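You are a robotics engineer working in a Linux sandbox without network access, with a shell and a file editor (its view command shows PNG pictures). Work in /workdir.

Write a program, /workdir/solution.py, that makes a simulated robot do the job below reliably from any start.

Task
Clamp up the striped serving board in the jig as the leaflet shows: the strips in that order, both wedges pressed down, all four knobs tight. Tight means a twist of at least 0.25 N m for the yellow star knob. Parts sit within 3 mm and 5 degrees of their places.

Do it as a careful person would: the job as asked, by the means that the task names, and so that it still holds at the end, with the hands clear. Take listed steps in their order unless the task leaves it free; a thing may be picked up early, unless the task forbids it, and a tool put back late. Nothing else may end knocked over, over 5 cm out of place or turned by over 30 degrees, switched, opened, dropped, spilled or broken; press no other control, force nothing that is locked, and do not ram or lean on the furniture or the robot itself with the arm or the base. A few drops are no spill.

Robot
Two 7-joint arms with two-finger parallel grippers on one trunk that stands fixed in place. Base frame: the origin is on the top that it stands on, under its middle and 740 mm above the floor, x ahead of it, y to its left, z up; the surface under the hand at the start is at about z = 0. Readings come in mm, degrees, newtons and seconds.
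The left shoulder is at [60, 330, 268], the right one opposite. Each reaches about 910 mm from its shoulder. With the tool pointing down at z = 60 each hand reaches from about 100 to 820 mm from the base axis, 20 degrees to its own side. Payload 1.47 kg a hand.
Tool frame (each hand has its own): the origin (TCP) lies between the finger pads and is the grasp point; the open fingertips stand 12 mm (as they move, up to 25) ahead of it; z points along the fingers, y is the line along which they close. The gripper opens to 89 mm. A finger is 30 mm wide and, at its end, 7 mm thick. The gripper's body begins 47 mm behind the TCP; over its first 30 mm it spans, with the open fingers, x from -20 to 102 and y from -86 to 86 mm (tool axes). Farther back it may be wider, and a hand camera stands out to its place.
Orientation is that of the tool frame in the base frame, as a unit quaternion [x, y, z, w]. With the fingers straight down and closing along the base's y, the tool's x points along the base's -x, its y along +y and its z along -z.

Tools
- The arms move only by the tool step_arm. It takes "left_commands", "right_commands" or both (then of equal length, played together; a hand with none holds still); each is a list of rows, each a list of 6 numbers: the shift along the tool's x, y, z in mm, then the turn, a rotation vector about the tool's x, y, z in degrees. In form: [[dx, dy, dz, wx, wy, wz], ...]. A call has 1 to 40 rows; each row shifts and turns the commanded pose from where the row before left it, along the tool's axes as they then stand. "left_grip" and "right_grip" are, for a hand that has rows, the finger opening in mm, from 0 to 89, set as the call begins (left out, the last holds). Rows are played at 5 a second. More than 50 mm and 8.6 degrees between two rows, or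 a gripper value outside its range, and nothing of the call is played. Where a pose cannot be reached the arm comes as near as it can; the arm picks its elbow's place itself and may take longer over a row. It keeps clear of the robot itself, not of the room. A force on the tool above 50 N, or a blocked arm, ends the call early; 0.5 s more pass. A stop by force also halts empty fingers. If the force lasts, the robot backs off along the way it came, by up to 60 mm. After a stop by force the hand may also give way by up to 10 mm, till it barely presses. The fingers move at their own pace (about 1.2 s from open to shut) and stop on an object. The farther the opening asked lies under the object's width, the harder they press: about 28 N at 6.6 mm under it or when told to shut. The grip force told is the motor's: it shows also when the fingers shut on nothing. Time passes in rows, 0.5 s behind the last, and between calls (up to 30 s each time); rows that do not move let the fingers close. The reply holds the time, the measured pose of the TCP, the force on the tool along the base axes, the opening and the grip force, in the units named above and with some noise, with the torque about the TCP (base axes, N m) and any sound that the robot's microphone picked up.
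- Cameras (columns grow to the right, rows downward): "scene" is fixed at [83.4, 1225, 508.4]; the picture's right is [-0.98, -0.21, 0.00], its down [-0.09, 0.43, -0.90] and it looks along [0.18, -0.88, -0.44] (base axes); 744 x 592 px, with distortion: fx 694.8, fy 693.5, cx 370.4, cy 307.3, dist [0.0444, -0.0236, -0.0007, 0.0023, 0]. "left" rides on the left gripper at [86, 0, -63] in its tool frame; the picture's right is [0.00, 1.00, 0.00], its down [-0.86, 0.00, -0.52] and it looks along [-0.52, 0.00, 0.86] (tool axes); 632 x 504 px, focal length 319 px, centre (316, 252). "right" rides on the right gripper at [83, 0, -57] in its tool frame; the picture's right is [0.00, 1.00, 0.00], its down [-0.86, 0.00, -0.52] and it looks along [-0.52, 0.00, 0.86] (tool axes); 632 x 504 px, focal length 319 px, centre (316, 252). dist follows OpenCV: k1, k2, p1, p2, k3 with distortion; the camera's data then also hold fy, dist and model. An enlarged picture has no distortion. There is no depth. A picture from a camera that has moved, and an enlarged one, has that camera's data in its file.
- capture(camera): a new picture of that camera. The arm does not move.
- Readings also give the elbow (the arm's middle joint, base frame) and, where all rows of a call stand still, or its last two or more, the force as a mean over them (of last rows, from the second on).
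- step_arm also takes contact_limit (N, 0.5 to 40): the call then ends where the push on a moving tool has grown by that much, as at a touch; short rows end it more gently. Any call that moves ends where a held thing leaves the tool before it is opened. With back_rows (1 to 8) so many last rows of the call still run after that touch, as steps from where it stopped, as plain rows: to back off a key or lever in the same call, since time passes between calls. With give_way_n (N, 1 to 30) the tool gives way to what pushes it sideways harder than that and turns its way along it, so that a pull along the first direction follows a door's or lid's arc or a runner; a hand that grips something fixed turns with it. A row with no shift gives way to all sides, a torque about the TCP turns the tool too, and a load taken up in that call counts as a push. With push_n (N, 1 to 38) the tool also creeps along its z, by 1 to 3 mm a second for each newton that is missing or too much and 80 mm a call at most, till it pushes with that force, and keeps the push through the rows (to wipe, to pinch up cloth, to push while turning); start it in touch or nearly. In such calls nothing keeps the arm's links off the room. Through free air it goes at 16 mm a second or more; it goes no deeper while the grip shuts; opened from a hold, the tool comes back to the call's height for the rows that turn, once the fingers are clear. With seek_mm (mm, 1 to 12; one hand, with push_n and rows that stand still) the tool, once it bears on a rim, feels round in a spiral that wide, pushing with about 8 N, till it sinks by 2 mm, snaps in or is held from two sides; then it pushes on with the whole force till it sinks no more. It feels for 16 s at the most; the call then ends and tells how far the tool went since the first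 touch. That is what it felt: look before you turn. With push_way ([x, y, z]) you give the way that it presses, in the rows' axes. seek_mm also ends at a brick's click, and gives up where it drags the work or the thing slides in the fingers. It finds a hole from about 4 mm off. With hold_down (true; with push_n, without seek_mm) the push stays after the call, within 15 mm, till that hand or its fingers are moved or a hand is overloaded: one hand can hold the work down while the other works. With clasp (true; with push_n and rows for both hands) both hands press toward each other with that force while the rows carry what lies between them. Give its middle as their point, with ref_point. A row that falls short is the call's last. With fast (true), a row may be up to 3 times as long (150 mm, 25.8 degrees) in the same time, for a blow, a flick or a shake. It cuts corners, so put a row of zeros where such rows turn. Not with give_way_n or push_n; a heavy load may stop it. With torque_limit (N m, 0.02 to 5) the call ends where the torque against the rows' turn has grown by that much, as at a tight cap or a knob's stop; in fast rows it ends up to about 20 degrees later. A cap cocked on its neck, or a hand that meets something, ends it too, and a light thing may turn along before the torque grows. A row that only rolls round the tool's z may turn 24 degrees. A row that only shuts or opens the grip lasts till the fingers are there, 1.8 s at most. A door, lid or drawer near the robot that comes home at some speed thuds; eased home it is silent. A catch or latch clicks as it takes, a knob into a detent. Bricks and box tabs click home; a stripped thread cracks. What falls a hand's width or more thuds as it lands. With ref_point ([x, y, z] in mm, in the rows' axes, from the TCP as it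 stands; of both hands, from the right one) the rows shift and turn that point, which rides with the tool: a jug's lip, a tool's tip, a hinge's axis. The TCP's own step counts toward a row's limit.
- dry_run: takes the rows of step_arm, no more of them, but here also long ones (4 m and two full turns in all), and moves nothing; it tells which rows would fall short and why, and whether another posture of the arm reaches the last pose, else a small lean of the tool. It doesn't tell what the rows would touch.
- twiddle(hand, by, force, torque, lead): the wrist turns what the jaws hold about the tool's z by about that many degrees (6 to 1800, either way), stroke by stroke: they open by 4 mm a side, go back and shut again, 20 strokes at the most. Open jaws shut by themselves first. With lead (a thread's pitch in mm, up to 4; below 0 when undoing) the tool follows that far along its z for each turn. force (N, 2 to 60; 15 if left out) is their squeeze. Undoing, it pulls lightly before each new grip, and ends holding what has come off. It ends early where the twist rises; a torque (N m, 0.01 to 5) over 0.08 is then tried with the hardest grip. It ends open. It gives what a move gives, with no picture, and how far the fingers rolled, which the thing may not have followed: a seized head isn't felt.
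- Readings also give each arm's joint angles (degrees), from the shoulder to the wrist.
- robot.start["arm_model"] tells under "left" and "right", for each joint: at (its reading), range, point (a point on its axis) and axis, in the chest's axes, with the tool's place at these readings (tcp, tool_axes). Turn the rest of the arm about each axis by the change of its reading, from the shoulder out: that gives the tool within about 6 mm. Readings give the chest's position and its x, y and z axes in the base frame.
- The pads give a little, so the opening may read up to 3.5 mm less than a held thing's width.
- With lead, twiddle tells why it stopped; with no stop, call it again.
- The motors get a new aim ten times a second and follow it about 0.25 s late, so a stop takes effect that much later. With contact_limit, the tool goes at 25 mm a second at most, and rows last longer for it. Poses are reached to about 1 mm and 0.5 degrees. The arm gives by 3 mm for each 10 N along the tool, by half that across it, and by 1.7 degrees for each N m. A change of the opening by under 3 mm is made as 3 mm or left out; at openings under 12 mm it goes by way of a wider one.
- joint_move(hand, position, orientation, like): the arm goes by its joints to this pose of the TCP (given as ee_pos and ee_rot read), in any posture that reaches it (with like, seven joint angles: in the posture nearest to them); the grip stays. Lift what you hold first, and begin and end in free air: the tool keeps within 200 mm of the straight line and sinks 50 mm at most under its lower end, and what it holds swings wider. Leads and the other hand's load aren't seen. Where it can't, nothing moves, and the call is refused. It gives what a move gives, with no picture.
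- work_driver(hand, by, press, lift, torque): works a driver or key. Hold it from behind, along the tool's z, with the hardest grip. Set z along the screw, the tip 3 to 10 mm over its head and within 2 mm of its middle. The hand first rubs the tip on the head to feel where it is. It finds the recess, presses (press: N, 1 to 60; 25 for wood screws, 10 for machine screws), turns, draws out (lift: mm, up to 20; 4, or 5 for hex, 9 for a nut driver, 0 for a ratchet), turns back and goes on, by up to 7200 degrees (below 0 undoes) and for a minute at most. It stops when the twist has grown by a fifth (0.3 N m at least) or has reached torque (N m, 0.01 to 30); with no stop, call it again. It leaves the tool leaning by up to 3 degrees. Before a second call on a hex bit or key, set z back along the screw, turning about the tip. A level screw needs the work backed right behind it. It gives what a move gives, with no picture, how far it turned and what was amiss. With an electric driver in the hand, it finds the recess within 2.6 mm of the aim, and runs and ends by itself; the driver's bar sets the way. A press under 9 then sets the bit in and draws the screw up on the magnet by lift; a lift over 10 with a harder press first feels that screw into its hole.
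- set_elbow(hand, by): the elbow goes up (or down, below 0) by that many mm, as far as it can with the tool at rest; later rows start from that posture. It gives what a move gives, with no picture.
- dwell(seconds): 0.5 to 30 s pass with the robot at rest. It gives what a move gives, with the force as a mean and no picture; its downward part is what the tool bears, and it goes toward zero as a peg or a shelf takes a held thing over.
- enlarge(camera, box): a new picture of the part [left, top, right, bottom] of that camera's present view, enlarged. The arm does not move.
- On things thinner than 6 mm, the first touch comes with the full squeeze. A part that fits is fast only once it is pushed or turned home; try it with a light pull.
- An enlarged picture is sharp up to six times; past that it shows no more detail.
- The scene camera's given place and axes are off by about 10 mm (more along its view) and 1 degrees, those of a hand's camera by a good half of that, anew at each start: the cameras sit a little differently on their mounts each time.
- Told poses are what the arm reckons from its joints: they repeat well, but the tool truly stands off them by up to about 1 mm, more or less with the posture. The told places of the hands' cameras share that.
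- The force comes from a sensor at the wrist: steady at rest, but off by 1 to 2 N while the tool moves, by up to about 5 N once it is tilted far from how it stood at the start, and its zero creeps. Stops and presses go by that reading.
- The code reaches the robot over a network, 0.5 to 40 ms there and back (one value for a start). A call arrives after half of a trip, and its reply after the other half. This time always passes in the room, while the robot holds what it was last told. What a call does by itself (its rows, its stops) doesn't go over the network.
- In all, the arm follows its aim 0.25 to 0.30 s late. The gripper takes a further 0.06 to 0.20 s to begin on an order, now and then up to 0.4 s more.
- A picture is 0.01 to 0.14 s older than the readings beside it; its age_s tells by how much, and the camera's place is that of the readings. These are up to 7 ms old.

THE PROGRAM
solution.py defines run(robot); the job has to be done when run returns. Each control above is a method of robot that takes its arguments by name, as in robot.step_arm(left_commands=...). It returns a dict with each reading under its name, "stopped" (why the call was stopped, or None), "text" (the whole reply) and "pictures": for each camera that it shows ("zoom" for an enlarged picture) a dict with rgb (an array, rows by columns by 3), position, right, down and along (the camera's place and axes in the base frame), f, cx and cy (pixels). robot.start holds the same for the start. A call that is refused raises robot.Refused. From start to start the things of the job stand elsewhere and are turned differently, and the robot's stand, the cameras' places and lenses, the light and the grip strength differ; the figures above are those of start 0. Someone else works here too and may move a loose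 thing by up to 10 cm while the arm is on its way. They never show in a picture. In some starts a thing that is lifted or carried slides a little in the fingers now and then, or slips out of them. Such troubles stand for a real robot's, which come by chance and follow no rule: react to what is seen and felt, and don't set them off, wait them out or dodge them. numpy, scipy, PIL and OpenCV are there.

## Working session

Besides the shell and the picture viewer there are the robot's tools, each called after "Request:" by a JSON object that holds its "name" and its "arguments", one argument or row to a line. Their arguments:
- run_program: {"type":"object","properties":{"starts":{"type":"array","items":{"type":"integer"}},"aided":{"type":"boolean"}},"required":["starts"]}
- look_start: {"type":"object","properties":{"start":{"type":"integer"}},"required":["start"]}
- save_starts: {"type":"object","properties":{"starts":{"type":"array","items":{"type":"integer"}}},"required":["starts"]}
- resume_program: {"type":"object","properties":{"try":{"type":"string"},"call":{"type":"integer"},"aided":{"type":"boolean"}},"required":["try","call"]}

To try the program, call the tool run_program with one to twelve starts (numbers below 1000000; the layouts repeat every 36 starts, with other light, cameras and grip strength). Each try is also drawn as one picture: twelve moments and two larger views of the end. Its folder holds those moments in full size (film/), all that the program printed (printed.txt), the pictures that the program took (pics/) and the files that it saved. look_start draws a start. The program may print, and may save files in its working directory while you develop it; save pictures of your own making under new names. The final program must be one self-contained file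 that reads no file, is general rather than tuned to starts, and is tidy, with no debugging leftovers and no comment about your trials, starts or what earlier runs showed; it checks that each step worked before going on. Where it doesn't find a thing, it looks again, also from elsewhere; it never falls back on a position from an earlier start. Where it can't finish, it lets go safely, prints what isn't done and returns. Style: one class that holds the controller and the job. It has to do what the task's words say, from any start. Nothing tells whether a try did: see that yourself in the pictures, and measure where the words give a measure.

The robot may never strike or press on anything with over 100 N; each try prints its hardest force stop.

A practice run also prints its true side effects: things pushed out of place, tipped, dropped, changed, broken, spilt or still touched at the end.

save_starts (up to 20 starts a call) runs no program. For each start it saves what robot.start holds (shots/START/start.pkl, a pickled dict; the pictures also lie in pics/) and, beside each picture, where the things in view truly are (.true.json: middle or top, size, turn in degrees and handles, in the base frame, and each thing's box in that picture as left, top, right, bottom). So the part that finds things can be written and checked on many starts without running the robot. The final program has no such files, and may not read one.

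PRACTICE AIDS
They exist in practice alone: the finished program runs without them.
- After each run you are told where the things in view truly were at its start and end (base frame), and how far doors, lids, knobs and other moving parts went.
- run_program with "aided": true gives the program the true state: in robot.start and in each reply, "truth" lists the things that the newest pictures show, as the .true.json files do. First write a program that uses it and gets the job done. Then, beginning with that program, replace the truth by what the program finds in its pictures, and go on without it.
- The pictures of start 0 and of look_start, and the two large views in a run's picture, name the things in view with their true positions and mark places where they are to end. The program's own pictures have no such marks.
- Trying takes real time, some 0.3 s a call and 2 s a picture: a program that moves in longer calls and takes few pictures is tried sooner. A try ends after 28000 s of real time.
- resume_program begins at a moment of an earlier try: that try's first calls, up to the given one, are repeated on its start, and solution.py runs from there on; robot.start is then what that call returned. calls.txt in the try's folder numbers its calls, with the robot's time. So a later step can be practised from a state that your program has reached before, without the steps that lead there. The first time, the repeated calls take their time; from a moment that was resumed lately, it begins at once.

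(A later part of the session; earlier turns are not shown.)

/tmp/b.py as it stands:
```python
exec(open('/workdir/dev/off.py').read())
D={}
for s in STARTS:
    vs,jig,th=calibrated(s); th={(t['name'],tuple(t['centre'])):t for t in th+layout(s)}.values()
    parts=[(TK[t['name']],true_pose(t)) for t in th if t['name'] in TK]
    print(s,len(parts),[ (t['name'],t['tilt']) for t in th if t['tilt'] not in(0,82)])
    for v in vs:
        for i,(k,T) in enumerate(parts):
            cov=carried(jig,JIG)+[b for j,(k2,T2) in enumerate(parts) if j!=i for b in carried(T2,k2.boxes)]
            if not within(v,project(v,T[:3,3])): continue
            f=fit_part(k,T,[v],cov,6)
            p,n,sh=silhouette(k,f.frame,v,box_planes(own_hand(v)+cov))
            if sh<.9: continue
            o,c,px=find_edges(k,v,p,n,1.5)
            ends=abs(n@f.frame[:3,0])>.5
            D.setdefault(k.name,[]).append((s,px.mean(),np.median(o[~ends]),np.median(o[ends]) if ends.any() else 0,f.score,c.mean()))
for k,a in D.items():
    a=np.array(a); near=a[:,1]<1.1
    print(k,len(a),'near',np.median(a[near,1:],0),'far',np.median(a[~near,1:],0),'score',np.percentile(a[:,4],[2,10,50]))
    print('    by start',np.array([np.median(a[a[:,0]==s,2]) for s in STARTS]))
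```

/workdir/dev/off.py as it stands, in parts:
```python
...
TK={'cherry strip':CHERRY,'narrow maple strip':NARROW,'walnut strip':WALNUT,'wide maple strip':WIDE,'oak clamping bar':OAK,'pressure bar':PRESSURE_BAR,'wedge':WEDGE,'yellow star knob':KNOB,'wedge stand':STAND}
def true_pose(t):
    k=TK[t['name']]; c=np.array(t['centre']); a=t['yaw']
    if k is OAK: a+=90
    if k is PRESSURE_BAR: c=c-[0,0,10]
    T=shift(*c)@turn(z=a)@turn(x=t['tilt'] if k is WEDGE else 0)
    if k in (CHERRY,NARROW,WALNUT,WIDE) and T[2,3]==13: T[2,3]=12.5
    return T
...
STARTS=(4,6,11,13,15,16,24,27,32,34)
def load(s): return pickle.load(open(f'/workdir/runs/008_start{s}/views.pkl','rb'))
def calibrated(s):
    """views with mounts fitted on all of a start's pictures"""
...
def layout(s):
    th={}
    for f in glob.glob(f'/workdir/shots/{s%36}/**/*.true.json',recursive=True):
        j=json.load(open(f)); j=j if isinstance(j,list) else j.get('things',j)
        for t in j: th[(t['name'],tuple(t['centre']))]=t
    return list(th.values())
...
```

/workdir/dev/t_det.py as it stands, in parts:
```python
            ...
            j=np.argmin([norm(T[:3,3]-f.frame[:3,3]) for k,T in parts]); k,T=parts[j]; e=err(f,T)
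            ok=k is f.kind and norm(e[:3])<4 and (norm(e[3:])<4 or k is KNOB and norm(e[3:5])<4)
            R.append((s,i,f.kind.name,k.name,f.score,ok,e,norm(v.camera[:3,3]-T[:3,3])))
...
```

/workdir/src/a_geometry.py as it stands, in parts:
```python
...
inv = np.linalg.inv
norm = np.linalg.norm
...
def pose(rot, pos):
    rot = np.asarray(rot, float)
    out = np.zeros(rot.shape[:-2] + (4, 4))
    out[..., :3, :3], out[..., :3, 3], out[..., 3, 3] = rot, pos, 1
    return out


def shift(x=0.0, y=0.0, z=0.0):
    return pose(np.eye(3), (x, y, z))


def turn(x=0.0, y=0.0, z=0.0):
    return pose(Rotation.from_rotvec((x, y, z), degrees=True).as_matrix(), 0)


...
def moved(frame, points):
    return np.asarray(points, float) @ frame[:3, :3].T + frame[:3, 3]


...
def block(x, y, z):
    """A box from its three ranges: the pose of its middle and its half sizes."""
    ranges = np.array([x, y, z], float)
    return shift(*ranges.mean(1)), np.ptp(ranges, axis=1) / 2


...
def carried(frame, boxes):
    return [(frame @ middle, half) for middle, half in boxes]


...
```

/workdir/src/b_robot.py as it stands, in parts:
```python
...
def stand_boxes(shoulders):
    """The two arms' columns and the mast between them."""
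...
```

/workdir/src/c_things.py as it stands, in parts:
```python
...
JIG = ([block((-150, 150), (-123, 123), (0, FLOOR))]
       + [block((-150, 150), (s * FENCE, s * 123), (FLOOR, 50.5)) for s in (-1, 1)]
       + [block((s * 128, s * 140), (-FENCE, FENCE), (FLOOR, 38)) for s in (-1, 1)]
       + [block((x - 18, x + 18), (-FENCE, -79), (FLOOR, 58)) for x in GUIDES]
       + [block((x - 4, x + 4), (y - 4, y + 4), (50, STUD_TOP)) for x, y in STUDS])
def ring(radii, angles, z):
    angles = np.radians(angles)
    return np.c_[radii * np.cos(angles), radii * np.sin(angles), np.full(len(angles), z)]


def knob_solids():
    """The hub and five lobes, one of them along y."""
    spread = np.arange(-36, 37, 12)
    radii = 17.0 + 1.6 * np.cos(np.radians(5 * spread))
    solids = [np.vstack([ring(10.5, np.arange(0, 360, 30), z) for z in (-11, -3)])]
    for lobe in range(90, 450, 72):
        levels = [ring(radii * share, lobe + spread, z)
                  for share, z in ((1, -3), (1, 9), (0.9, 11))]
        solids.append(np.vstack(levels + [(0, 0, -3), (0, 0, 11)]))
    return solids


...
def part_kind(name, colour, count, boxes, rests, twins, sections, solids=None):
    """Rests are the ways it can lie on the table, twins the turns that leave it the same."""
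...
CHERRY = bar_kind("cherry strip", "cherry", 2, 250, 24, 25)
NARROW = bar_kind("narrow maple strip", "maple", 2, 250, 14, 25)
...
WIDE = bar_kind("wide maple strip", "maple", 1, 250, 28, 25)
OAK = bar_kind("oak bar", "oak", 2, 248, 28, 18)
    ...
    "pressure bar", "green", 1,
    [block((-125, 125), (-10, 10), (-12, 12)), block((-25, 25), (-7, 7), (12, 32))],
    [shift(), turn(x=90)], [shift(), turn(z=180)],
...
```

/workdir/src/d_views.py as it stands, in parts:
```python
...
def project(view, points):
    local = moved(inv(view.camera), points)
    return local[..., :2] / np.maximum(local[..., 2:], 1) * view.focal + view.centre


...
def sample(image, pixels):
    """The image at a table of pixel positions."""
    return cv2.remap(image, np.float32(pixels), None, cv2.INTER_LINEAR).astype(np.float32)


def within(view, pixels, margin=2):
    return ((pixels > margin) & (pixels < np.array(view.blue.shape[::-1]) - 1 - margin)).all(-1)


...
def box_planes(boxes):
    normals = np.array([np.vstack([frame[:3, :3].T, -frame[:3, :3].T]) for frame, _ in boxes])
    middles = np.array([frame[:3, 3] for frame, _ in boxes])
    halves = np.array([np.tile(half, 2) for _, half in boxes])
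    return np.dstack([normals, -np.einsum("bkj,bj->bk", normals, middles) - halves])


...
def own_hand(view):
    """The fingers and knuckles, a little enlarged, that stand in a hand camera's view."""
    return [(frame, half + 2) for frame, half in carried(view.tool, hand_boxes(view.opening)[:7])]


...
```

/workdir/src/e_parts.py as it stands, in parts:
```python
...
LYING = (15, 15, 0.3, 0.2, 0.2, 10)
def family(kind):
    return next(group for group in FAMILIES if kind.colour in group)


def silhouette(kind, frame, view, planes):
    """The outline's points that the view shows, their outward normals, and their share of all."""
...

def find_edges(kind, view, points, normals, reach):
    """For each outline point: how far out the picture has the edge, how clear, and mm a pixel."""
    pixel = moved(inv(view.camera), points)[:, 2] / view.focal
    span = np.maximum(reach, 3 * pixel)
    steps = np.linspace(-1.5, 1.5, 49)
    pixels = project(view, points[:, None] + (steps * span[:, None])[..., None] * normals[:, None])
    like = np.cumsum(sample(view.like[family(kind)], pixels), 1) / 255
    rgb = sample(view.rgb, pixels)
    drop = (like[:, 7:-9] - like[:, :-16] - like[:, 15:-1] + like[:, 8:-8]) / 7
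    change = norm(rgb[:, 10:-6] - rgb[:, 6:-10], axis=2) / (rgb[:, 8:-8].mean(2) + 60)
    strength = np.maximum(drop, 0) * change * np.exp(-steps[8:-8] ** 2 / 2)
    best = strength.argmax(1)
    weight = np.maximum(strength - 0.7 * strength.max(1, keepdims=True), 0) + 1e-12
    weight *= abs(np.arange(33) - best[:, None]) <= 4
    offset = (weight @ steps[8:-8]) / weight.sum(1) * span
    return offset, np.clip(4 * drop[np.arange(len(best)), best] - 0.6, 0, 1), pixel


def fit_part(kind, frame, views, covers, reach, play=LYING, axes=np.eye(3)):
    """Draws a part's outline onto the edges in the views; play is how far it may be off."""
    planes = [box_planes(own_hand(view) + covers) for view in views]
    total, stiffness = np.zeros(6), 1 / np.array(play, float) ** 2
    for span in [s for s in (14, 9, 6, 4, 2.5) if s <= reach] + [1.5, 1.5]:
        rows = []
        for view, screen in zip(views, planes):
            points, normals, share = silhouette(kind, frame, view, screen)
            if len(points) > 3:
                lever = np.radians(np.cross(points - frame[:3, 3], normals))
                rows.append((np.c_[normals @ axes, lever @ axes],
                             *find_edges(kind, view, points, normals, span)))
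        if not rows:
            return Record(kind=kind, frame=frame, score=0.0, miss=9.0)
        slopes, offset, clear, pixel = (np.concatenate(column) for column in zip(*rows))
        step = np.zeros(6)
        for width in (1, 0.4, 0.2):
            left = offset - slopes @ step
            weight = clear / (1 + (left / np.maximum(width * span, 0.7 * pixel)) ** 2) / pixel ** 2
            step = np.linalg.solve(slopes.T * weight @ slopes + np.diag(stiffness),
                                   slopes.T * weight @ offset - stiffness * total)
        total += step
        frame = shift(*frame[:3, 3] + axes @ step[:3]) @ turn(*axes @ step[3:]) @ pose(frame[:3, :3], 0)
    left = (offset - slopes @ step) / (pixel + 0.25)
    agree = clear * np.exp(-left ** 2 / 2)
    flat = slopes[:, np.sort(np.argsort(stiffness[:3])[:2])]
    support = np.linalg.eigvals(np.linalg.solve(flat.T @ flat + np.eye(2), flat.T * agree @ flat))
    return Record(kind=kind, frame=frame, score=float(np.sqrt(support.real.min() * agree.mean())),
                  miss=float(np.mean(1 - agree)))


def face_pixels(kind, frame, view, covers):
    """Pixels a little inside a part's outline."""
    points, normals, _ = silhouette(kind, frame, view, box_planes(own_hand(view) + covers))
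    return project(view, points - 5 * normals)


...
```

View /tmp/a.jpg

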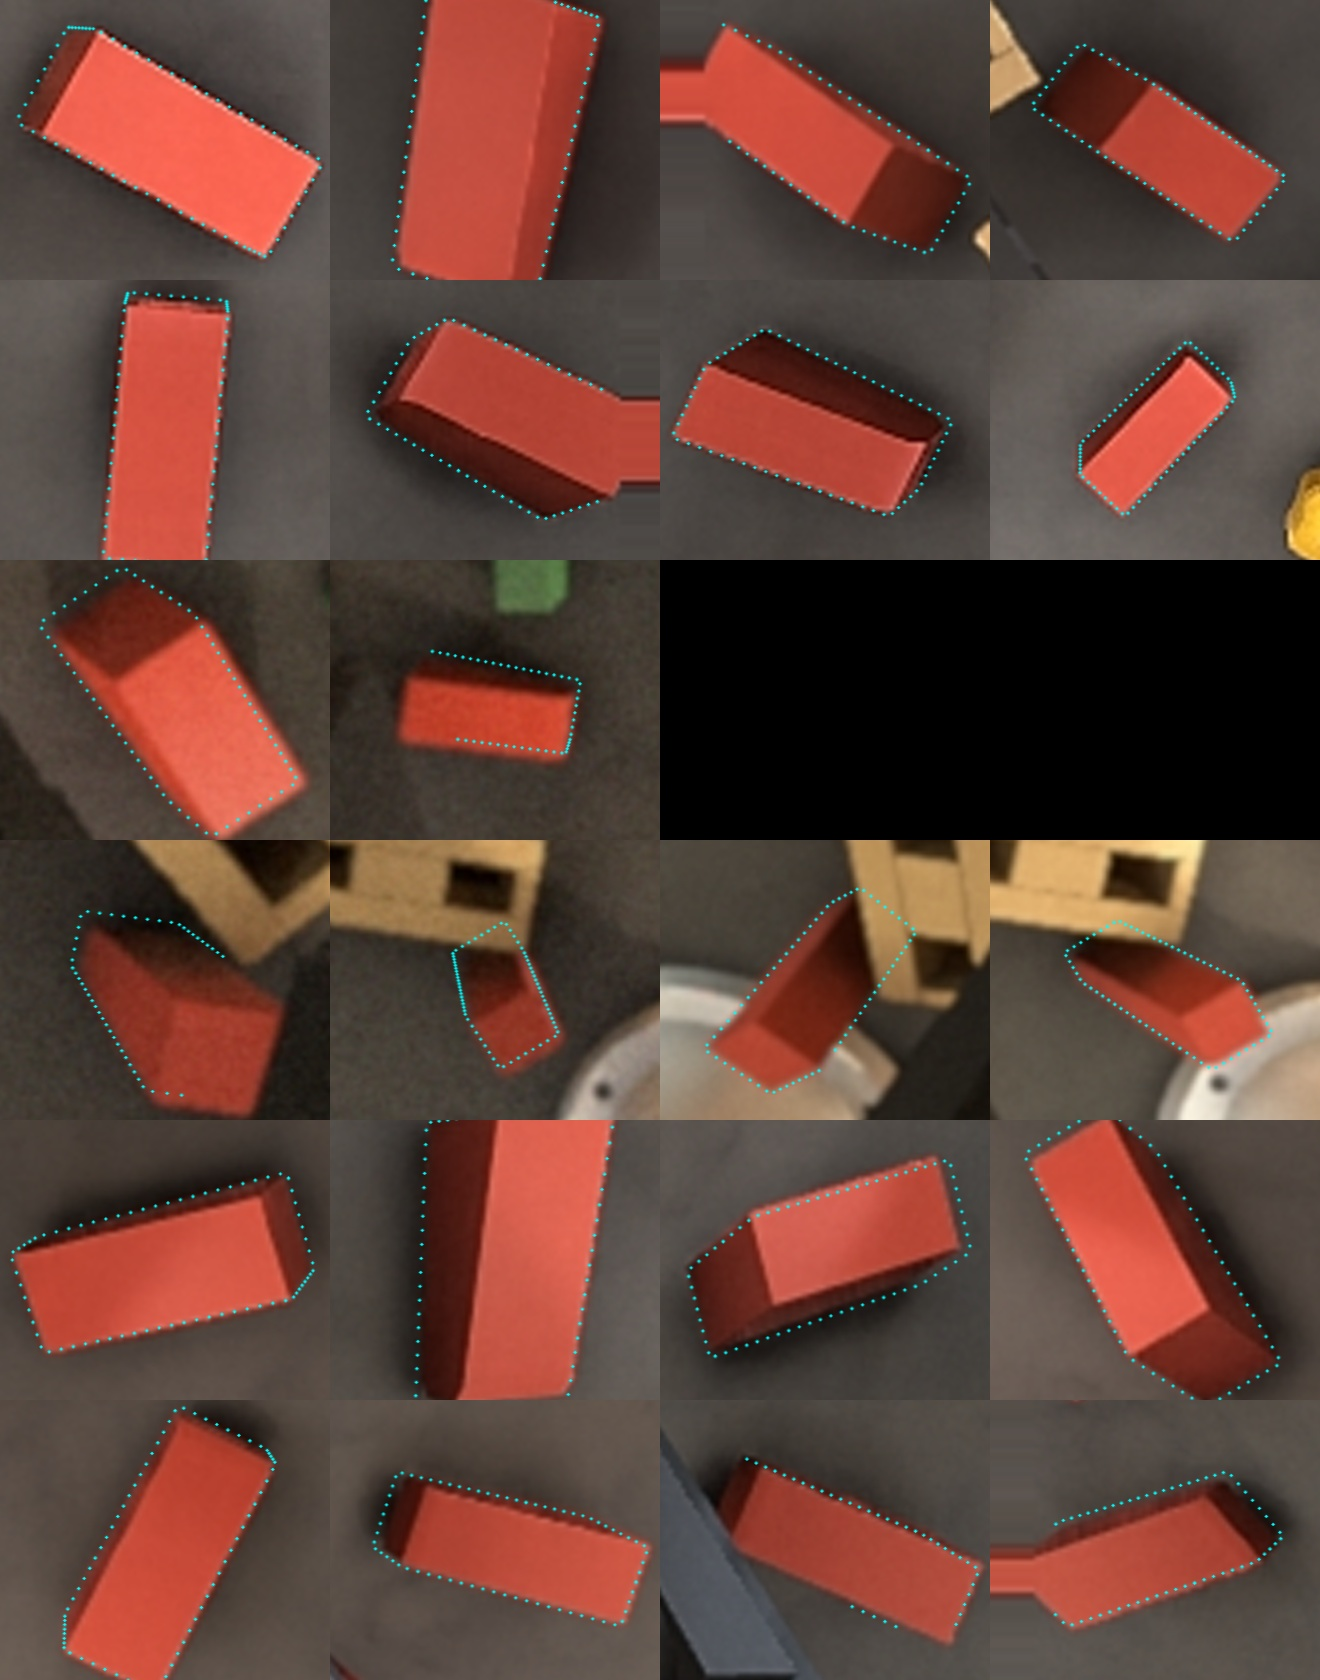

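```bash
cd /workdir; cat > /tmp/w2.py <<'E'
exec(open('/workdir/dev/off.py').read())
data=[]
for s in STARTS:
    vs,jig,th=calibrated(s); th=list({(t['name'],tuple(t['centre'])):t for t in th+layout(s)}.values())
    parts=[(TK[t['name']],true_pose(t)) for t in th if t['name'] in TK]
    for i,(k,T) in enumerate(parts):
        cov=carried(jig,JIG)+stand_boxes([(60,330,268),(60,-330,268)])+[b for j,(k2,T2) in enumerate(parts) if j!=i for b in carried(T2,k2.boxes)]
        for v in vs:
            if k in (WEDGE,KNOB,PRESSURE_BAR) and within(v,project(v,T[:3,3])) and silhouette(k,T,v,box_planes(own_hand(v)+cov))[2]>.95: data.append((k,T,v,cov,norm(v.camera[:3,3]-T[:3,3]),s))
def ev(k0,k,dist,sel=lambda T:True,fix=lambda T:T):
    return np.mean([fit_part(k,fix(T),[v],cov,4).miss for kk,T,v,cov,d,s in data if kk is k0 and d<dist and sel(T)])
def wedge(a,b,c,d):
    return part_kind('wedge','red',2,WEDGE.boxes,[turn(x=82)],[shift()],[],[np.array([(x,y,z) for x in(-12,12) for y,z in((a,30),(b,-30),(c,-30),(d,30))])])
print(len([1 for d in data if d[0] is WEDGE and d[1][2,3]>20]))
for p in [(11.5,11.5,-3.1,-11.5),(11.5,10,-3.1,-11.5),(11.5,8,-3.1,-11.5),(11.5,6,-3.1,-11.5),(11.5,3.1,-3.1,-11.5),(10.5,10.5,-3.1,-11.5),(9.5,9.5,-3.1,-11.5)]:
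    k=wedge(*p); print(p,'%.3f %.3f'%(ev(WEDGE,k,380,lambda T:T[2,3]<20),ev(WEDGE,k,600,lambda T:T[2,3]>20)))
def knob(r,a,sh=.9,top=11,low=-3):
    spread=np.arange(-36,37,12); radii=r+a*np.cos(np.radians(5*spread))
    solids=[np.vstack([ring(10.5,np.arange(0,360,30),z) for z in(-11,-3)])]
    for lobe in range(90,450,72):
        solids.append(np.vstack([ring(radii*share,lobe+spread,z) for share,z in((1,low),(1,top-2),(sh,top))]+[(0,0,low),(0,0,top)]))
    return part_kind('knob','yellow',4,KNOB.boxes,[shift()],[shift()],[],solids)
for p in [(17,1.6),(17.5,1.6),(18,1.6),(18.3,1.6),(18,1.2),(18,2),(18,1.6,1),(18,1.6,.8),(18,1.6,.9,11,-1)]:
    print(p,'%.3f'%ev(KNOB,knob(*p),270))
for hb,top,tl in [(12,32,25),(13,32,25),(11,32,25),(12,32,22),(12,32,20),(12,30,25)]:
    k=part_kind('pb','green',1,[block((-125,125),(-10,10),(-12,hb)),block((-tl,tl),(-7,7),(hb,top))],[shift()],[shift()],[])
    print(hb,top,tl,'%.3f'%ev(PRESSURE_BAR,k,600))
E
python3 /tmp/w2.py 2>&1 | grep -v Warn
```

```text
  return _methods._mean(a, axis=axis, dtype=dtype,
  ret = ret.dtype.type(ret / rcount)
6
(11.5, 11.5, -3.1, -11.5) 0.067 0.157
(11.5, 10, -3.1, -11.5) 0.061 0.146
(11.5, 8, -3.1, -11.5) 0.085 0.181
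(11.5, 6, -3.1, -11.5) 0.138 0.241
(11.5, 3.1, -3.1, -11.5) 0.215 0.317
(10.5, 10.5, -3.1, -11.5) 0.069 0.146
(9.5, 9.5, -3.1, -11.5) 0.091 0.151
(17, 1.6) nan
(17.5, 1.6) nan
(18, 1.6) nan
(18.3, 1.6) nan
(18, 1.2) nan
(18, 2) nan
(18, 1.6, 1) nan
(18, 1.6, 0.8) nan
(18, 1.6, 0.9, 11, -1) nan
12 32 25 0.154
13 32 25 0.151
11 32 25 0.165
12 32 22 0.141
12 32 20 0.153
12 30 25 0.163
```

```bash
cd /workdir; python3 - <<'E'
p='src/e_parts.py'; s=open(p).read()
old=s[s.index("def fit_part"):s.index("def face_pixels")]
new='''def fit_part(kind, frame, views, covers, reach, play=LYING, axes=np.eye(3)):
    """Draws a part's outline onto the edges in the views; play is how far it may be off."""
    planes = [box_planes(own_hand(view) + covers) for view in views]
    total, stiffness, glare = np.zeros(6), 1 / np.array(play, float) ** 2, 0.3
    for span in [s for s in (14, 9, 6, 4, 2.5) if s <= reach] + [1.5, 1.5]:
        rows = []
        for view, screen in zip(views, planes):
            points, normals, _ = silhouette(kind, frame, view, screen)
            if len(points) > 3:
                lever = np.radians(np.cross(points - frame[:3, 3], normals))
                rows.append((np.c_[normals @ axes, lever @ axes],
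                             *find_edges(kind, view, points, normals, span)))
        if not rows:
            return Record(kind=kind, frame=frame, score=0.0)
        slopes, offset, clear, pixel = (np.concatenate(column) for column in zip(*rows))
        left = offset - glare * pixel
        for width in (1, 0.4, 0.2):
            weight = clear / (1 + (left / np.maximum(width * span, 0.7 * pixel)) ** 2) / pixel ** 2
            step = np.linalg.solve(slopes.T * weight @ slopes + np.diag(stiffness),
                                   slopes.T * weight @ (offset - glare * pixel) - stiffness * total)
            glare = np.clip(np.median((offset - slopes @ step) / pixel), 0, 0.8)
            left = offset - glare * pixel - slopes @ step
        total += step
        frame = pose((turn(*axes @ step[3:]) @ frame)[:3, :3], frame[:3, 3] + axes @ step[:3])
    agree = clear * np.exp(-(left / (pixel + 0.25)) ** 2 / 2)
    flat = slopes[:, np.argsort(stiffness[:3])[:2]]
    support = np.linalg.eigvals(np.linalg.solve(flat.T @ flat + np.eye(2), flat.T * agree @ flat))
    return Record(kind=kind, frame=frame, score=np.sqrt(abs(support).min() * agree.mean()))


'''
open(p,'w').write(s.replace(old,new))
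E
sed -i 's/\.miss for/.score for/; s/ev(KNOB,knob(\*p),270)/ev(KNOB,knob(*p),340)/' /tmp/w2.py; python3 /tmp/w2.py 2>&1 | grep -v Warn; sed -i 's/np.median(o\[~ends\])/np.median(o[~ends])/' /tmp/b.py; python3 /tmp/b.py 2>&1 | grep near
```

```text
6
(11.5, 11.5, -3.1, -11.5) 0.903 0.735
(11.5, 10, -3.1, -11.5) 0.930 0.761
(11.5, 8, -3.1, -11.5) 0.936 0.750
(11.5, 6, -3.1, -11.5) 0.917 0.710
(11.5, 3.1, -3.1, -11.5) 0.851 0.614
(10.5, 10.5, -3.1, -11.5) 0.922 0.749
(9.5, 9.5, -3.1, -11.5) 0.929 0.753
(17, 1.6) 0.642
(17.5, 1.6) 0.782
(18, 1.6) 0.886
(18.3, 1.6) 0.907
(18, 1.2) 0.861
(18, 2) 0.877
(18, 1.6, 1) 0.882
(18, 1.6, 0.8) 0.887
(18, 1.6, 0.9, 11, -1) 0.877
12 32 25 0.842
13 32 25 0.840
11 32 25 0.840
12 32 22 0.873
12 32 20 0.855
12 30 25 0.849
cherry strip 57 near [1.07 0.8  0.81 0.8  0.87] far [1.45 1.27 1.33 0.79 0.89] score [0.56 0.63 0.79]
walnut strip 60 near [1.05 0.09 0.26 0.92 0.99] far [1.44 0.25 0.31 0.93 1.  ] score [0.74 0.84 0.93]
wide maple strip 18 near [nan nan nan nan nan] far [1.45 0.97 1.41 0.72 0.85] score [0.44 0.47 0.72]
narrow maple strip 71 near [1.07 0.17 0.23 0.65 0.73] far [1.44 0.58 0.6  0.7  0.79] score [0.3  0.38 0.68]
wedge 93 near [ 0.92 -0.28  0.09  0.88  1.  ] far [ 1.34 -0.71 -0.04  0.87  1.  ] score [0.55 0.74 0.87]
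knob 193 near [0.95 1.31 1.28 0.76 1.  ] far [1.45 1.38 1.4  0.88 1.  ] score [0.57 0.63 0.84]
oak bar 42 near [nan nan nan nan nan] far [1.46 1.31 1.3  0.8  0.88] score [0.5  0.55 0.8 ]
pressure bar 18 near [nan nan nan nan nan] far [ 1.43 -0.02  0.04  0.84  0.98] score [0.7  0.71 0.84]
```

```bash
cd /workdir; sed -i 's/radii = 17.0 + 1.6/radii = 18.2 + 1.6/; s/block((-25, 25), (-7, 7), (12, 32))/block((-22.5, 22.5), (-7, 7), (12, 32))/' src/c_things.py; sed -i 's|/ pixel), 0, 0.8)|/ pixel), -0.3, 0.9)|' src/e_parts.py
cat > /tmp/b2.py <<'E'
exec(open('/workdir/dev/off.py').read())
L=[]
for s in STARTS:
    vs,jig,th=calibrated(s); th={(t['name'],tuple(t['centre'])):t for t in th+layout(s)}.values()
    parts=[(TK[t['name']],true_pose(t)) for t in th if t['name'] in TK]
    for v in vs:
        for i,(k,T) in enumerate(parts):
            cov=carried(jig,JIG)+[b for j,(k2,T2) in enumerate(parts) if j!=i for b in carried(T2,k2.boxes)]
            if k not in (NARROW,WIDE,OAK,CHERRY) or not within(v,project(v,T[:3,3])): continue
            f=fit_part(k,T,[v],cov,6)
            if silhouette(k,f.frame,v,box_planes(own_hand(v)+cov))[2]<.9: continue
            L.append((f.score,s,f,v,cov))
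L.sort(key=lambda l:l[0]); tiles=[]
for sc,s,f,v,cov in L[:48:3]:
    p,n,_=silhouette(f.kind,f.frame,v,box_planes(own_hand(v)+cov)); u=project(v,p); c=u.mean(0)
    a,b=project(v,moved(f.frame,[(-125,0,0),(125,0,0)])); ang=np.degrees(np.arctan2(*(b-a)[::-1]))
    M=cv2.getRotationMatrix2D(tuple(c),ang,2.6); M[:,2]+=np.array([390,75])-c
    im=cv2.warpAffine(v.rgb[...,::-1],M,(780,150),flags=cv2.INTER_CUBIC); lk=cv2.warpAffine(v.like[family(f.kind)],M,(780,150))
    for q in u@M[:,:2].T+M[:,2]: cv2.circle(im,tuple(map(int,q)),1,(255,255,0),-1)
    cv2.putText(im,'%d %.2f %s'%(s,sc,f.kind.name),(5,15),0,.5,(255,0,255))
    tiles.append(np.hstack([im,np.dstack([lk]*3)]))
cv2.imwrite('/tmp/a.jpg',np.vstack(tiles[:12]))
E
python3 /tmp/b2.py 2>&1 | grep -v Warn
```

```text
(no output)
```

View /tmp/a.jpg

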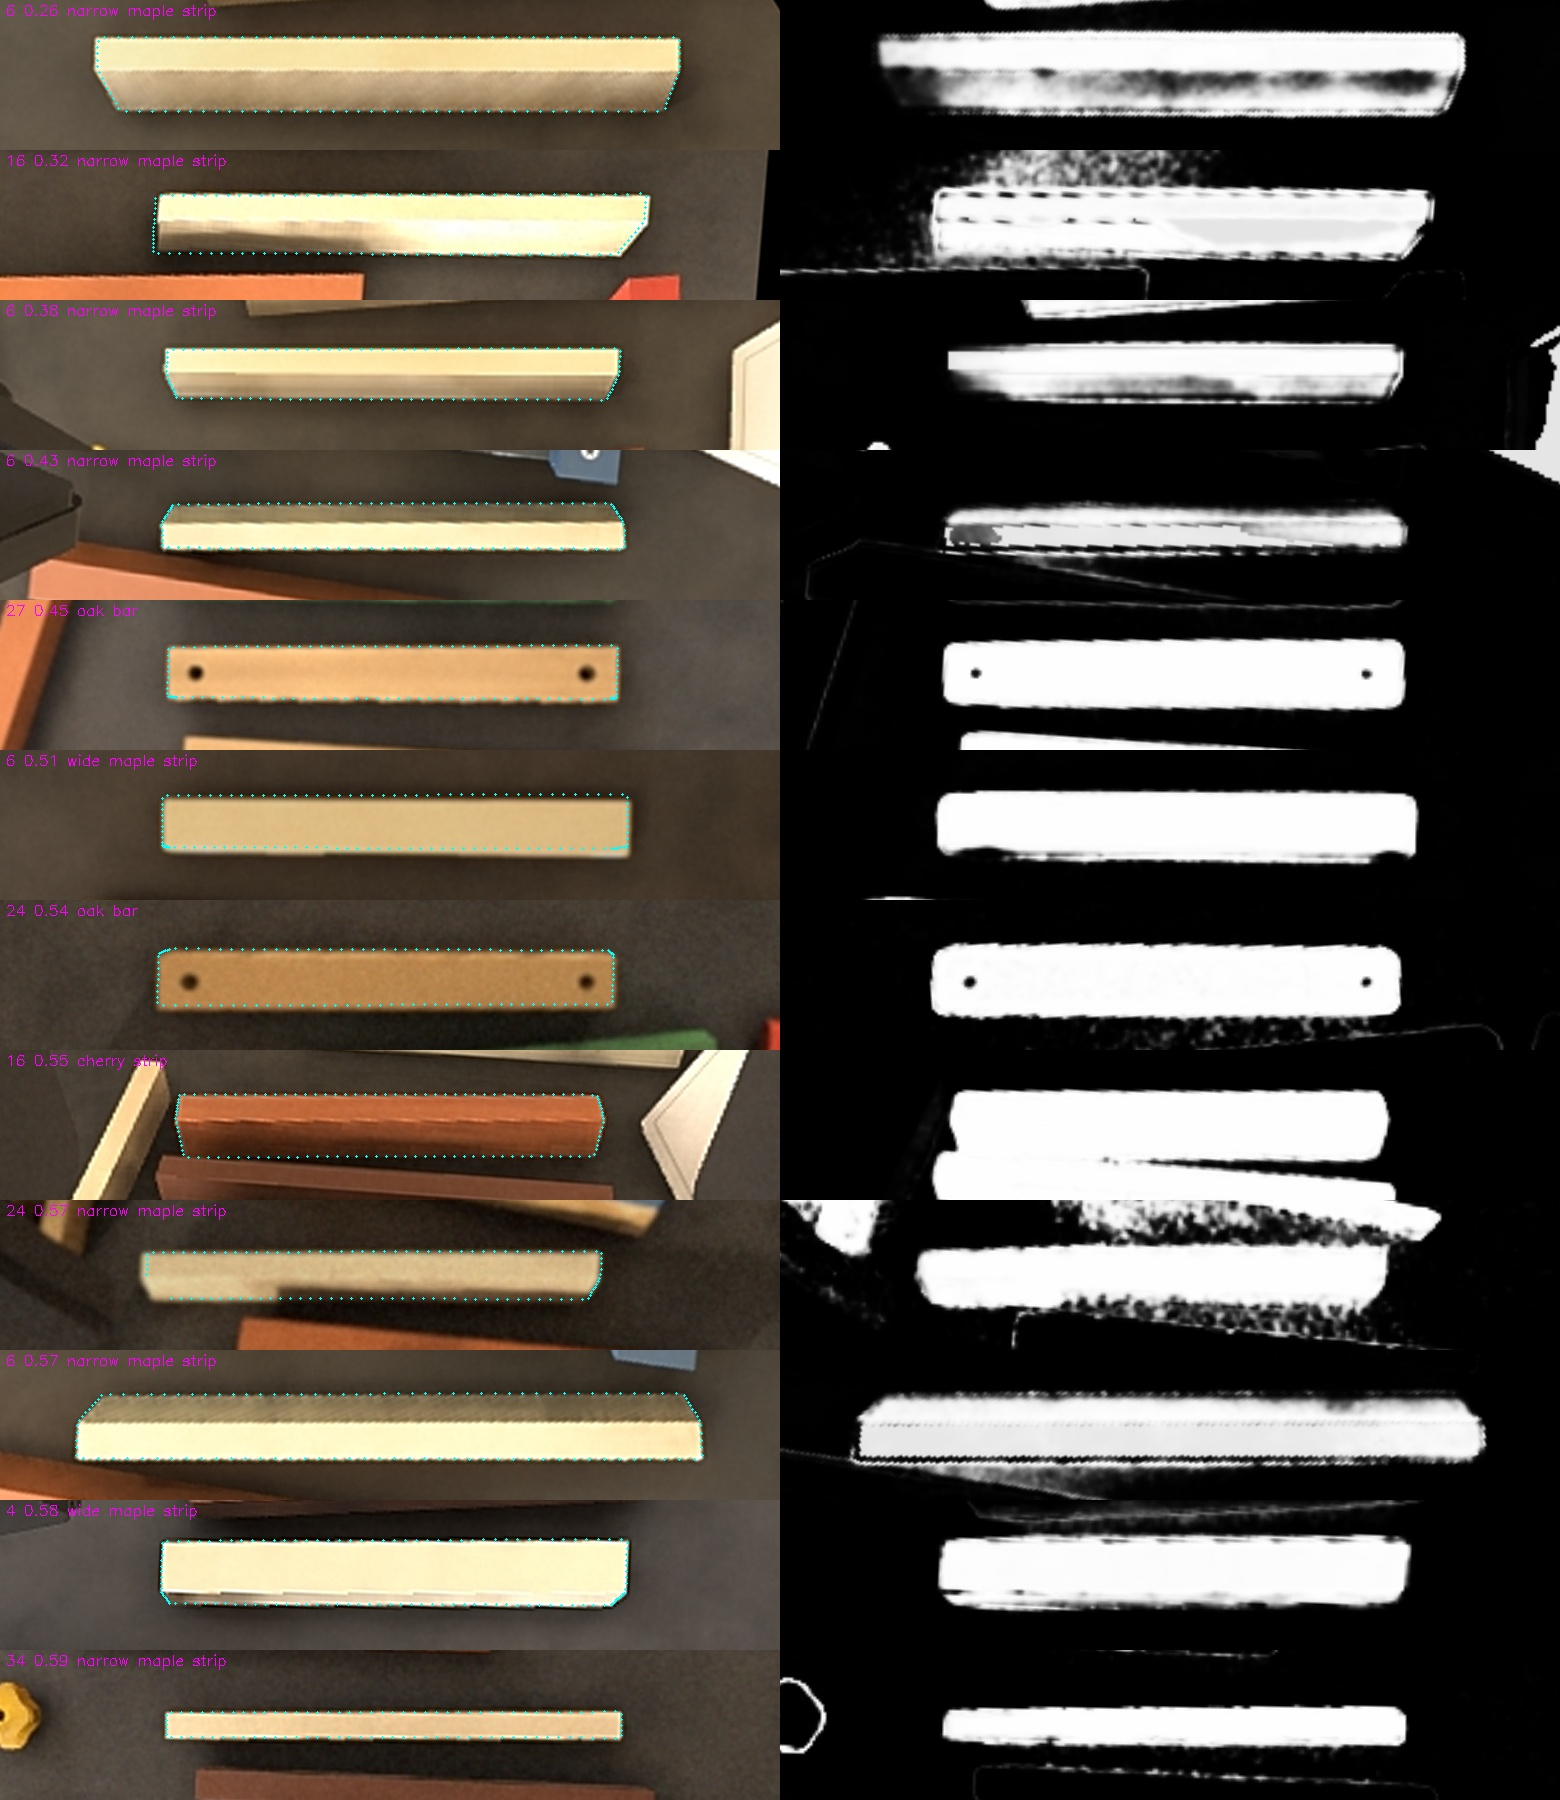

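```bash
cd /workdir; python3 - <<'E'
p='src/e_parts.py'; s=open(p).read()
old=s[s.index("def find_edges"):s.index("def fit_part")]
new='''def find_edges(kind, view, points, normals, reach):
    """For each outline point: how far out the picture has the edge, how clear, and mm a pixel."""
    pixel = moved(inv(view.camera), points)[:, 2:] / view.focal
    steps = np.linspace(-1, 1, 33)
    offsets = steps * np.maximum(reach, 3 * pixel)
    stride = np.maximum(pixel, reach / 16)

    def profile(image, strides):
        along = (offsets + strides * stride)[..., None] * normals[:, None]
        return sample(image, project(view, points[:, None] + along))

    like = view.like[family(kind)]
    drop = (np.maximum(profile(like, -1), profile(like, -2.5))
            - np.minimum(profile(like, 2.5), profile(like, 4))) / 255
    inner, outer = profile(view.rgb, -0.7), profile(view.rgb, 0.7)
    change = norm(inner - outer, axis=2) / ((inner + outer).mean(2) + 120)
    strength = np.clip(drop, 0.02, 0.6) * change * np.exp(-steps ** 2 / 2)
    best = strength.argmax(1)
    weight = np.maximum(strength - 0.7 * strength.max(1, keepdims=True), 0) + 1e-12
    weight *= abs(np.arange(len(steps)) - best[:, None]) <= 4
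    clear = np.clip(4 * drop[np.arange(len(best)), best] - 0.4, 0, 1)
    return np.average(offsets, 1, weight), clear, pixel[:, 0]


'''
open(p,'w').write(s.replace(old,new))
p='dev/t_det.py'; s=open(p).read()
s=s.replace("vs,jig,th=calibrated(s);","vs,jig,th=calibrated(s); th={(t['name'],tuple(t['centre'])):t for t in th+layout(s)}.values();")
s=s.replace("ok=k is f.kind and norm(e[:3])<4 and","if f.kind is STAND or norm(T[:3,3]-f.frame[:3,3])>60 and f.kind is KNOB: continue\n            ok=k is f.kind and norm(e[:3])<(10 if s==24 else 5) and")
open(p,'w').write(s)
E
python3 /tmp/b.py 2>&1 | grep near; python3 dev/t_det.py 2>&1 | grep -v "wedge | wedge"
```

```text
cherry strip 57 near [1.07 0.   0.17 0.95 1.  ] far [1.45 0.16 0.27 0.95 1.  ] score [0.82 0.89 0.95]
walnut strip 60 near [ 1.05 -0.12 -0.05  0.93  1.  ] far [ 1.44 -0.11 -0.03  0.92  1.  ] score [0.72 0.81 0.92]
wide maple strip 18 near [nan nan nan nan nan] far [1.45 0.5  0.65 0.96 1.  ] score [0.85 0.91 0.96]
narrow maple strip 70 near [1.07 0.14 0.17 0.96 1.  ] far [1.44 0.27 0.38 0.95 1.  ] score [0.61 0.84 0.95]
wedge 93 near [ 0.92 -0.37 -0.09  0.91  1.  ] far [ 1.34 -0.75 -0.24  0.85  1.  ] score [0.56 0.72 0.88]
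knob 190 near [0.96 0.32 0.36 0.94 1.  ] far [1.46 0.33 0.33 0.93 1.  ] score [0.81 0.87 0.94]
oak bar 43 near [nan nan nan nan nan] far [1.46 0.25 0.4  0.96 1.  ] score [0.72 0.84 0.96]
pressure bar 18 near [nan nan nan nan nan] far [ 1.43 -0.38 -0.47  0.92  1.  ] score [0.67 0.82 0.92]
4 0 s knob | knob 0.94 [ -4.   1.   0. 172. -53.   0.] [166. 346.  11.]
4 2 j knob | knob 0.80 [ -1.  -5.   0.   1. 180.  -0.] [270. 415.  11.]
4 4 j knob | knob 0.91 [  -8.    0.    0. -104.  147.    0.] [ 43. 107.  11.]
4 6 n knob | knob 0.72 [ -6.  -3.   0. 168. -64.   0.] [274. 418.  11.]
4 10 j knob | knob 0.88 [ -8.  -0.   0. 172. -52.   0.] [ 44. 106.  11.]
4 11 j knob | knob 0.94 [   2.   -5.    0. -172.   53.    0.] [181. 245.  11.]
4 13 n pressure bar | pressure bar 0.51 [  0.   0.  -2. -90.   0.  -0.] [342. -70.  10.]
4 time/view 1.26 missed []
6 1 s knob | knob 0.78 [  7.  10.   0. 103. 147.   0.] [ 73. -82.  11.]
6 1 s knob | knob 0.67 [ -1.   4.   0.  47. 174.  -0.] [174. -66.  11.]
6 2 j knob | knob 0.84 [  4.   3.  -0. 173.  51.   0.] [171. -61.  11.]
6 2 j knob | knob 0.91 [   9.    1.    0. -105.  146.   -0.] [  45. -252.   11.]
6 4 j knob | knob 0.95 [  -4.   -4.    0. -107. -145.    0.] [209.  77.  11.]
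6 4 j knob | knob 0.92 [   5.    2.   -0. -173.   50.   -0.] [171. -60.  11.]
6 5 j knob | knob 0.86 [ 10.   3.   0. 172.  52.  -0.] [  45. -254.   11.]
6 6 n knob | knob 0.94 [ -2.   4.   0. 171. -55.  -0.] [175. -66.  11.]
6 8 s knob | knob 0.94 [  5.   1.   0. 106. 145.  -0.] [  48. -250.   11.]
6 10 j knob | knob 0.85 [   7.    1.    0. -172.   53.   -0.] [ 76. -73.  11.]
6 12 j knob | knob 0.89 [   5.   -3.    0. -171.  -56.   -0.] [ 79. -69.  11.]
6 13 n knob | knob 0.92 [  4.   3.  -0. 171. -56.  -0.] [  50. -253.   11.]
6 time/view 1.57 missed []
11 0 s knob | knob 0.95 [  5.   3.   0. 105. 147.  -0.] [199. 133.  11.]
11 1 s wide maple strip | walnut strip 0.52 [ 138. -289.    0.   -0.    0.  -49.] [-10. 674.  13.]
11 1 s knob | knob 0.82 [  2.   7.   0. -92. 154.  -0.] [ 174. -330.   11.]
11 2 j knob | knob 0.84 [   2.   -4.    0.  106. -146.    0.] [198. 141.  11.]
11 3 j walnut strip | cherry strip 0.92 [ 0. -3. -3. 90. -1. -1.] [ 364. -304.    9.]
11 3 j knob | knob 0.93 [ -4.  -3.   0. 171.  57.  -0.] [157.  50.  11.]
11 5 j walnut strip | cherry strip 0.72 [  3.  -8.  -4. -90.   3.  -3.] [ 367. -309.    9.]
11 7 s knob | knob 0.92 [  3.  -1.   0. 169. -61.  -0.] [ 175. -322.   11.]
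11 8 s knob | knob 0.88 [  -3.    2.    0. -169.   62.    0.] [161.  53.  11.]
11 9 j knob | knob 0.83 [  3.  -1.   0. 172.  53.  -0.] [ 440. -199.   11.]
11 11 j knob | knob 0.92 [  -4.   -1.    0.    2. -180.    0.] [158.  52.  11.]
11 time/view 1.58 missed []
13 0 s knob | knob 0.91 [ -8.  -2.   0.  -4. 180.  -0.] [193.  16.  11.]
13 3 j knob | knob 0.91 [   0.    8.    0. -171.   55.    0.] [393. 229.  11.]
13 4 j knob | knob 0.93 [  0.   8.  -0. 171.  56.   0.] [393. 230.  11.]
13 4 j knob | knob 0.79 [ -6.  -2.   0. 177. -32.  -0.] [193. 150.  11.]
13 6 n wide maple strip | wide maple strip 0.61 [-61.  -1.   2.  90.   1.   1.] [191. 336.  14.]
13 6 n knob | knob 0.91 [   6.    3.    0. -170.  -58.   -0.] [400. 227.  11.]
13 8 s knob | knob 0.95 [   0.    5.    0.  105. -146.    0.] [394. 227.  11.]
13 9 j knob | knob 0.73 [  -4.    3.    0. -106. -146.   -0.] [184. -81.  11.]
13 9 j knob | knob 0.81 [   1.    6.    0.    8. -180.    0.] [394. 228.  11.]
13 10 j knob | knob 0.74 [   5.    2.    0. -153.   95.   -0.] [193.  30.  11.]
13 12 j knob | knob 0.85 [-11.   0.  -0. 172. -54.   0.] [192. 156.  11.]
13 time/view 1.47 missed []
15 1 s wide maple strip | walnut strip 0.53 [  33. -214.    0.    0.   -0.  -27.] [341. 416.  13.]
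15 1 s knob | knob 0.92 [   1.   -7.    0.  101. -149.    0.] [  90. -236.   11.]
15 1 s knob | knob 0.94 [   4.   -3.    0. -104. -147.    0.] [ 96. -26.  11.]
15 2 j wide maple strip | wide maple strip 0.50 [175. -55.  -0.   0.  -0. -76.] [554.  61.  12.]
15 2 j knob | knob 0.92 [  4.   7.   0. 170.  59.   0.] [ 138. -522.   11.]
15 4 n knob | knob 0.95 [   2.    0.    0. -171.  -57.    0.] [100. -26.  11.]
15 5 s knob | knob 0.87 [  -4.  -10.    0. -106. -145.    0.] [ 96. -15.  11.]
15 7 j oak bar | oak bar 0.52 [ 0.  4.  0. -0.  0.  5.] [ 429. -617.    9.]
15 7 j narrow maple strip | wide maple strip 0.75 [ 1. -1. -5. 90.  0.  0.] [383. 124.   7.]
15 8 j narrow maple strip | narrow maple strip 0.68 [266. -14.   0.   0.   0. -80.] [638. -21.  13.]
15 9 j narrow maple strip | narrow maple strip 0.63 [268.   5.  -6. -74.  62. -62.] [640.  -2.   7.]
15 9 j knob | knob 0.92 [  -5.   -3.    0.  104. -147.   -0.] [  88. -228.   11.]
15 10 j knob | knob 0.85 [  -4.   -8.    0. -111. -142.    0.] [ 98. -16.  11.]
15 10 j knob | knob 0.92 [  -6.   -0.    0. -171.   57.   -0.] [  89. -226.   11.]
15 time/view 1.63 missed []
16 0 s knob | knob 0.76 [  -3.    7.   -0.  108. -144.   -0.] [149.  74.  11.]
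16 2 j oak bar | oak bar 0.66 [20. -1. -0.  0. -0. -1.] [ 415. -332.    9.]
16 2 j knob | knob 0.92 [  4.   1.  -0. 173. -51.  -0.] [203.  18.  11.]
16 3 j knob | knob 0.77 [-5.  0.  6. 25. 86.  2.] [212.  20.  17.]
16 4 j walnut strip | cherry strip 0.84 [ -1.   4.  -3. -90.   0.  -0.] [370. 326.   9.]
16 5 j pressure bar | pressure bar 0.65 [ -1. -10.  -0.  -0.  -0.  -7.] [ 328. -255.   12.]
16 8 s knob | knob 0.85 [   0.    8.    0. -171.   57.   -0.] [ 56. 211.  11.]
16 9 j narrow maple strip | narrow maple strip 0.64 [ -1.  -5.  -5. -90.  -0.   0.] [ 484. -161.    7.]
16 9 j knob | knob 0.83 [   3.    3.   -0. -171.   55.    0.] [149.  81.  11.]
16 9 j knob | knob 0.85 [  -3.    6.    0.  110. -143.   -0.] [ 54. 208.  11.]
16 11 j knob | knob 0.94 [   4.    4.    0.   -1. -180.    0.] [148.  82.  11.]
16 12 j knob | knob 0.82 [ -1.  12.   0. 172. -52.  -0.] [ 52. 214.  11.]
16 12 j knob | knob 0.90 [  8.   2.   0. 104. 147.  -0.] [147.  86.  11.]
16 time/view 1.71 missed []
24 4 j oak bar | oak bar 0.66 [ 6. -4.  5. 90. -0. -0.] [ 419. -414.   14.]
24 4 j knob | knob 0.94 [  2.  -4.  -0.  -3. 180.  -0.] [189. -81.  11.]
24 5 j knob | knob 0.92 [  -8.    0.    0.  107. -145.    0.] [117. -60.  11.]
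24 6 n knob | knob 0.94 [ -3.  -2.   0.  -3. 180.  -0.] [123. -60.  11.]
24 7 s knob | knob 0.86 [ -6. -12.  -0. 169.  61.   0.] [185. -71.  11.]
24 10 j knob | knob 0.93 [ -11.    3.    0.  110. -142.   -0.] [113. -60.  11.]
24 12 j knob | knob 0.86 [   2.  -13.    0. -108.  144.   -0.] [ 75. 203.  11.]
24 12 j knob | knob 0.88 [  -6.    7.    0.  108. -144.   -0.] [115. -55.  11.]
24 12 j knob | knob 0.92 [  2.  -9.  -0. 171.  57.  -0.] [185. -79.  11.]
24 13 n knob | knob 0.91 [  -1.   -6.    0. -108. -144.    0.] [ 83. 200.  11.]
24 time/view 1.32 missed []
27 0 s knob | knob 0.91 [  2.  -0.   0. 171. -56.  -0.] [211. 367.  11.]
27 1 s narrow maple strip | wide maple strip 0.81 [ 2. -8.  0.  0. -0.  0.] [400. 598.  13.]
27 2 j oak bar | oak bar 0.78 [ 1. -6. -0.  0.  0.  3.] [ 356. -129.    9.]
27 2 j knob | knob 0.92 [  0.  -4.   0.  -1. 180.   0.] [208. 371.  11.]
27 4 j knob | knob 0.69 [  -1.    5.    0. -102.  148.    0.] [ 51. 209.  11.]
27 7 s cherry strip | cherry strip 0.52 [-63.  -0.  -0.   0.   0.   0.] [ 136. -145.   12.]
27 9 j knob | knob 0.88 [ -1.  -5.   0. 170.  59.  -0.] [145. 405.  11.]
27 10 j wide maple strip | narrow maple strip 0.63 [-2. -6. -0.  0. -0.  1.] [422. 654.  12.]
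27 11 n pressure bar | pressure bar 0.51 [  0.   2.  -2. -90.  -1.   1.] [351. -68.  10.]
27 time/view 1.20 missed []
32 1 s narrow maple strip | narrow maple strip 0.78 [-5.  1.  0.  0.  0.  0.] [116. 231.  13.]
32 1 s narrow maple strip | wide maple strip 0.90 [  3.   9.  -5. -90.  -0.   0.] [329. 377.   7.]
32 1 s wide maple strip | cherry strip 0.55 [-153. -177.    0.   -0.    0.  -19.] [ 613. -146.   13.]
32 1 s knob | knob 0.91 [  -0.    7.    0.  103. -148.   -0.] [ 222. -335.   11.]
32 2 j wide maple strip | cherry strip 0.50 [-156. -222.    0.    0.    0.    2.] [ 627. -103.   13.]
32 2 j knob | knob 0.79 [ -2.  -7.   0. 115. 138.   0.] [409. 269.  11.]
32 4 j knob | knob 0.90 [  -1.    7.    0.    1. -180.    0.] [ 223. -336.   11.]
32 5 j knob | knob 0.86 [ -2.  12.   0. 114. 139.  -0.] [ 222. -340.   11.]
32 6 n knob | knob 0.94 [  2.   2.   0. 106. 146.   0.] [168. 181.  11.]
32 9 j knob | knob 0.95 [  2.   4.   0. 172. -55.  -0.] [166. 181.  11.]
32 9 j knob | knob 0.88 [ -3.  -6.   0. 170.  60.   0.] [409. 268.  11.]
32 11 j knob | knob 0.93 [   2.    5.    0.    2. -180.   -0.] [165. 182.  11.]
32 12 j walnut strip | walnut strip 0.93 [-4. -4. -0. -0.  0.  1.] [350. 485.  12.]
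32 12 j wide maple strip | narrow maple strip 0.76 [ 1. -8.  0. -0. -0.  1.] [ 332. -213.   13.]
32 time/view 1.53 missed []
34 0 s wide maple strip | narrow maple strip 0.86 [-1. -6.  0. -0. -0.  0.] [369.  34.  13.]
34 1 s knob | knob 0.95 [  -5.   -4.    0.  106. -145.    0.] [144. 505.  11.]
34 3 j wide maple strip | narrow maple strip 0.72 [-0. -9.  0. -0.  0.  2.] [370.  31.  13.]
34 4 j knob | knob 0.83 [ -4.  -5.   0. 170.  58.  -0.] [143. 504.  11.]
34 4 j knob | knob 0.95 [   5.   -0.    0. -172.   54.    0.] [174. 425.  11.]
34 5 j wide maple strip | oak bar 0.59 [-54.  -3.   3.  -0.   0.   0.] [ 391. -201.   12.]
34 6 n walnut strip | cherry strip 0.89 [  0.   0.  -4. -90.  -0.   0.] [385.  94.   9.]
34 6 n knob | knob 0.90 [   4.   -7.   -0. -169.   61.    0.] [179. 430.  11.]
34 9 j knob | knob 0.93 [   6.    1.    0. -172.   53.    0.] [172. 424.  11.]
34 9 j knob | knob 0.83 [ -3.  -6.   0. -11. 180.  -0.] [142. 503.  11.]
34 10 j knob | knob 0.91 [  8.   1.   0. 172. -54.  -0.] [166. 266.  11.]
34 time/view 1.12 missed []
cherry strip 131 2 score [0.79 0.89 0.94 0.97] rms [1.15 1.15 0.04 0.01 0.02 0.46]
narrow maple strip 147 14 score [0.74 0.9  0.94 0.97] rms [1.   1.02 0.04 0.01 0.02 0.3 ]
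walnut strip 114 7 score [0.71 0.87 0.91 0.95] rms [1.01 1.43 0.04 0.02 0.02 0.47]
wide maple strip 37 21 score [0.76 0.9  0.93 0.97] rms [1.43 1.52 0.04 0.01 0.02 0.59]
oak bar 67 7 score [0.69 0.88 0.95 0.97] rms [1.09 1.21 0.04 0.02 0.02 0.36]
pressure bar 47 4 score [0.79 0.86 0.89 0.94] rms [0.86 1.04 0.07 0.04 0.03 0.41]
wedge 91 73 score [0.74 0.86 0.9  0.95] rms [0.96 1.14 0.85 0.02 0.85 0.24]
knob 214 83 score [0.78 0.89 0.93 0.95] rms [1.07 1.22 0.   0.   0.   3.03]
```

```bash
cd /workdir
python3 - <<'E'
exec(open('/workdir/dev/off.py').read())
S=pickle.load(open('shots/0/start.pkl','rb')); m=S['arm_model']['left']
print({k:np.round(v,2).tolist() for k,v in m.items()})
for s in range(36):
    L=layout(s); j=[t for t in L if t['name']=='clamping jig']; lf=[t for t in L if 'leaf' in t['name']]
    P=[t for t in L if t['name'] in TK]; other={t['name'] for t in L}-set(TK)-{'clamping jig'}
    if not j: print(s,'nojig'); continue
    j=j[0]; dy=[t['centre'][1]-j['centre'][1] for t in P]
    print(s,j['centre'][:2],j['yaw'],len(P),'dy',min(dy),max(dy),'xmax',max(t['centre'][0] for t in P),[(t['centre'],t['yaw']) for t in lf],other-{t['name'] for t in lf})
E
```

```text
Traceback (most recent call last):
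  File "<stdin>", line 3, in <module>
numpy._core._exceptions._UFuncOutputCastingError: Cannot cast ufunc 'multiply' output from dtype('float64') to dtype('bool') with casting rule 'same_kind'
```

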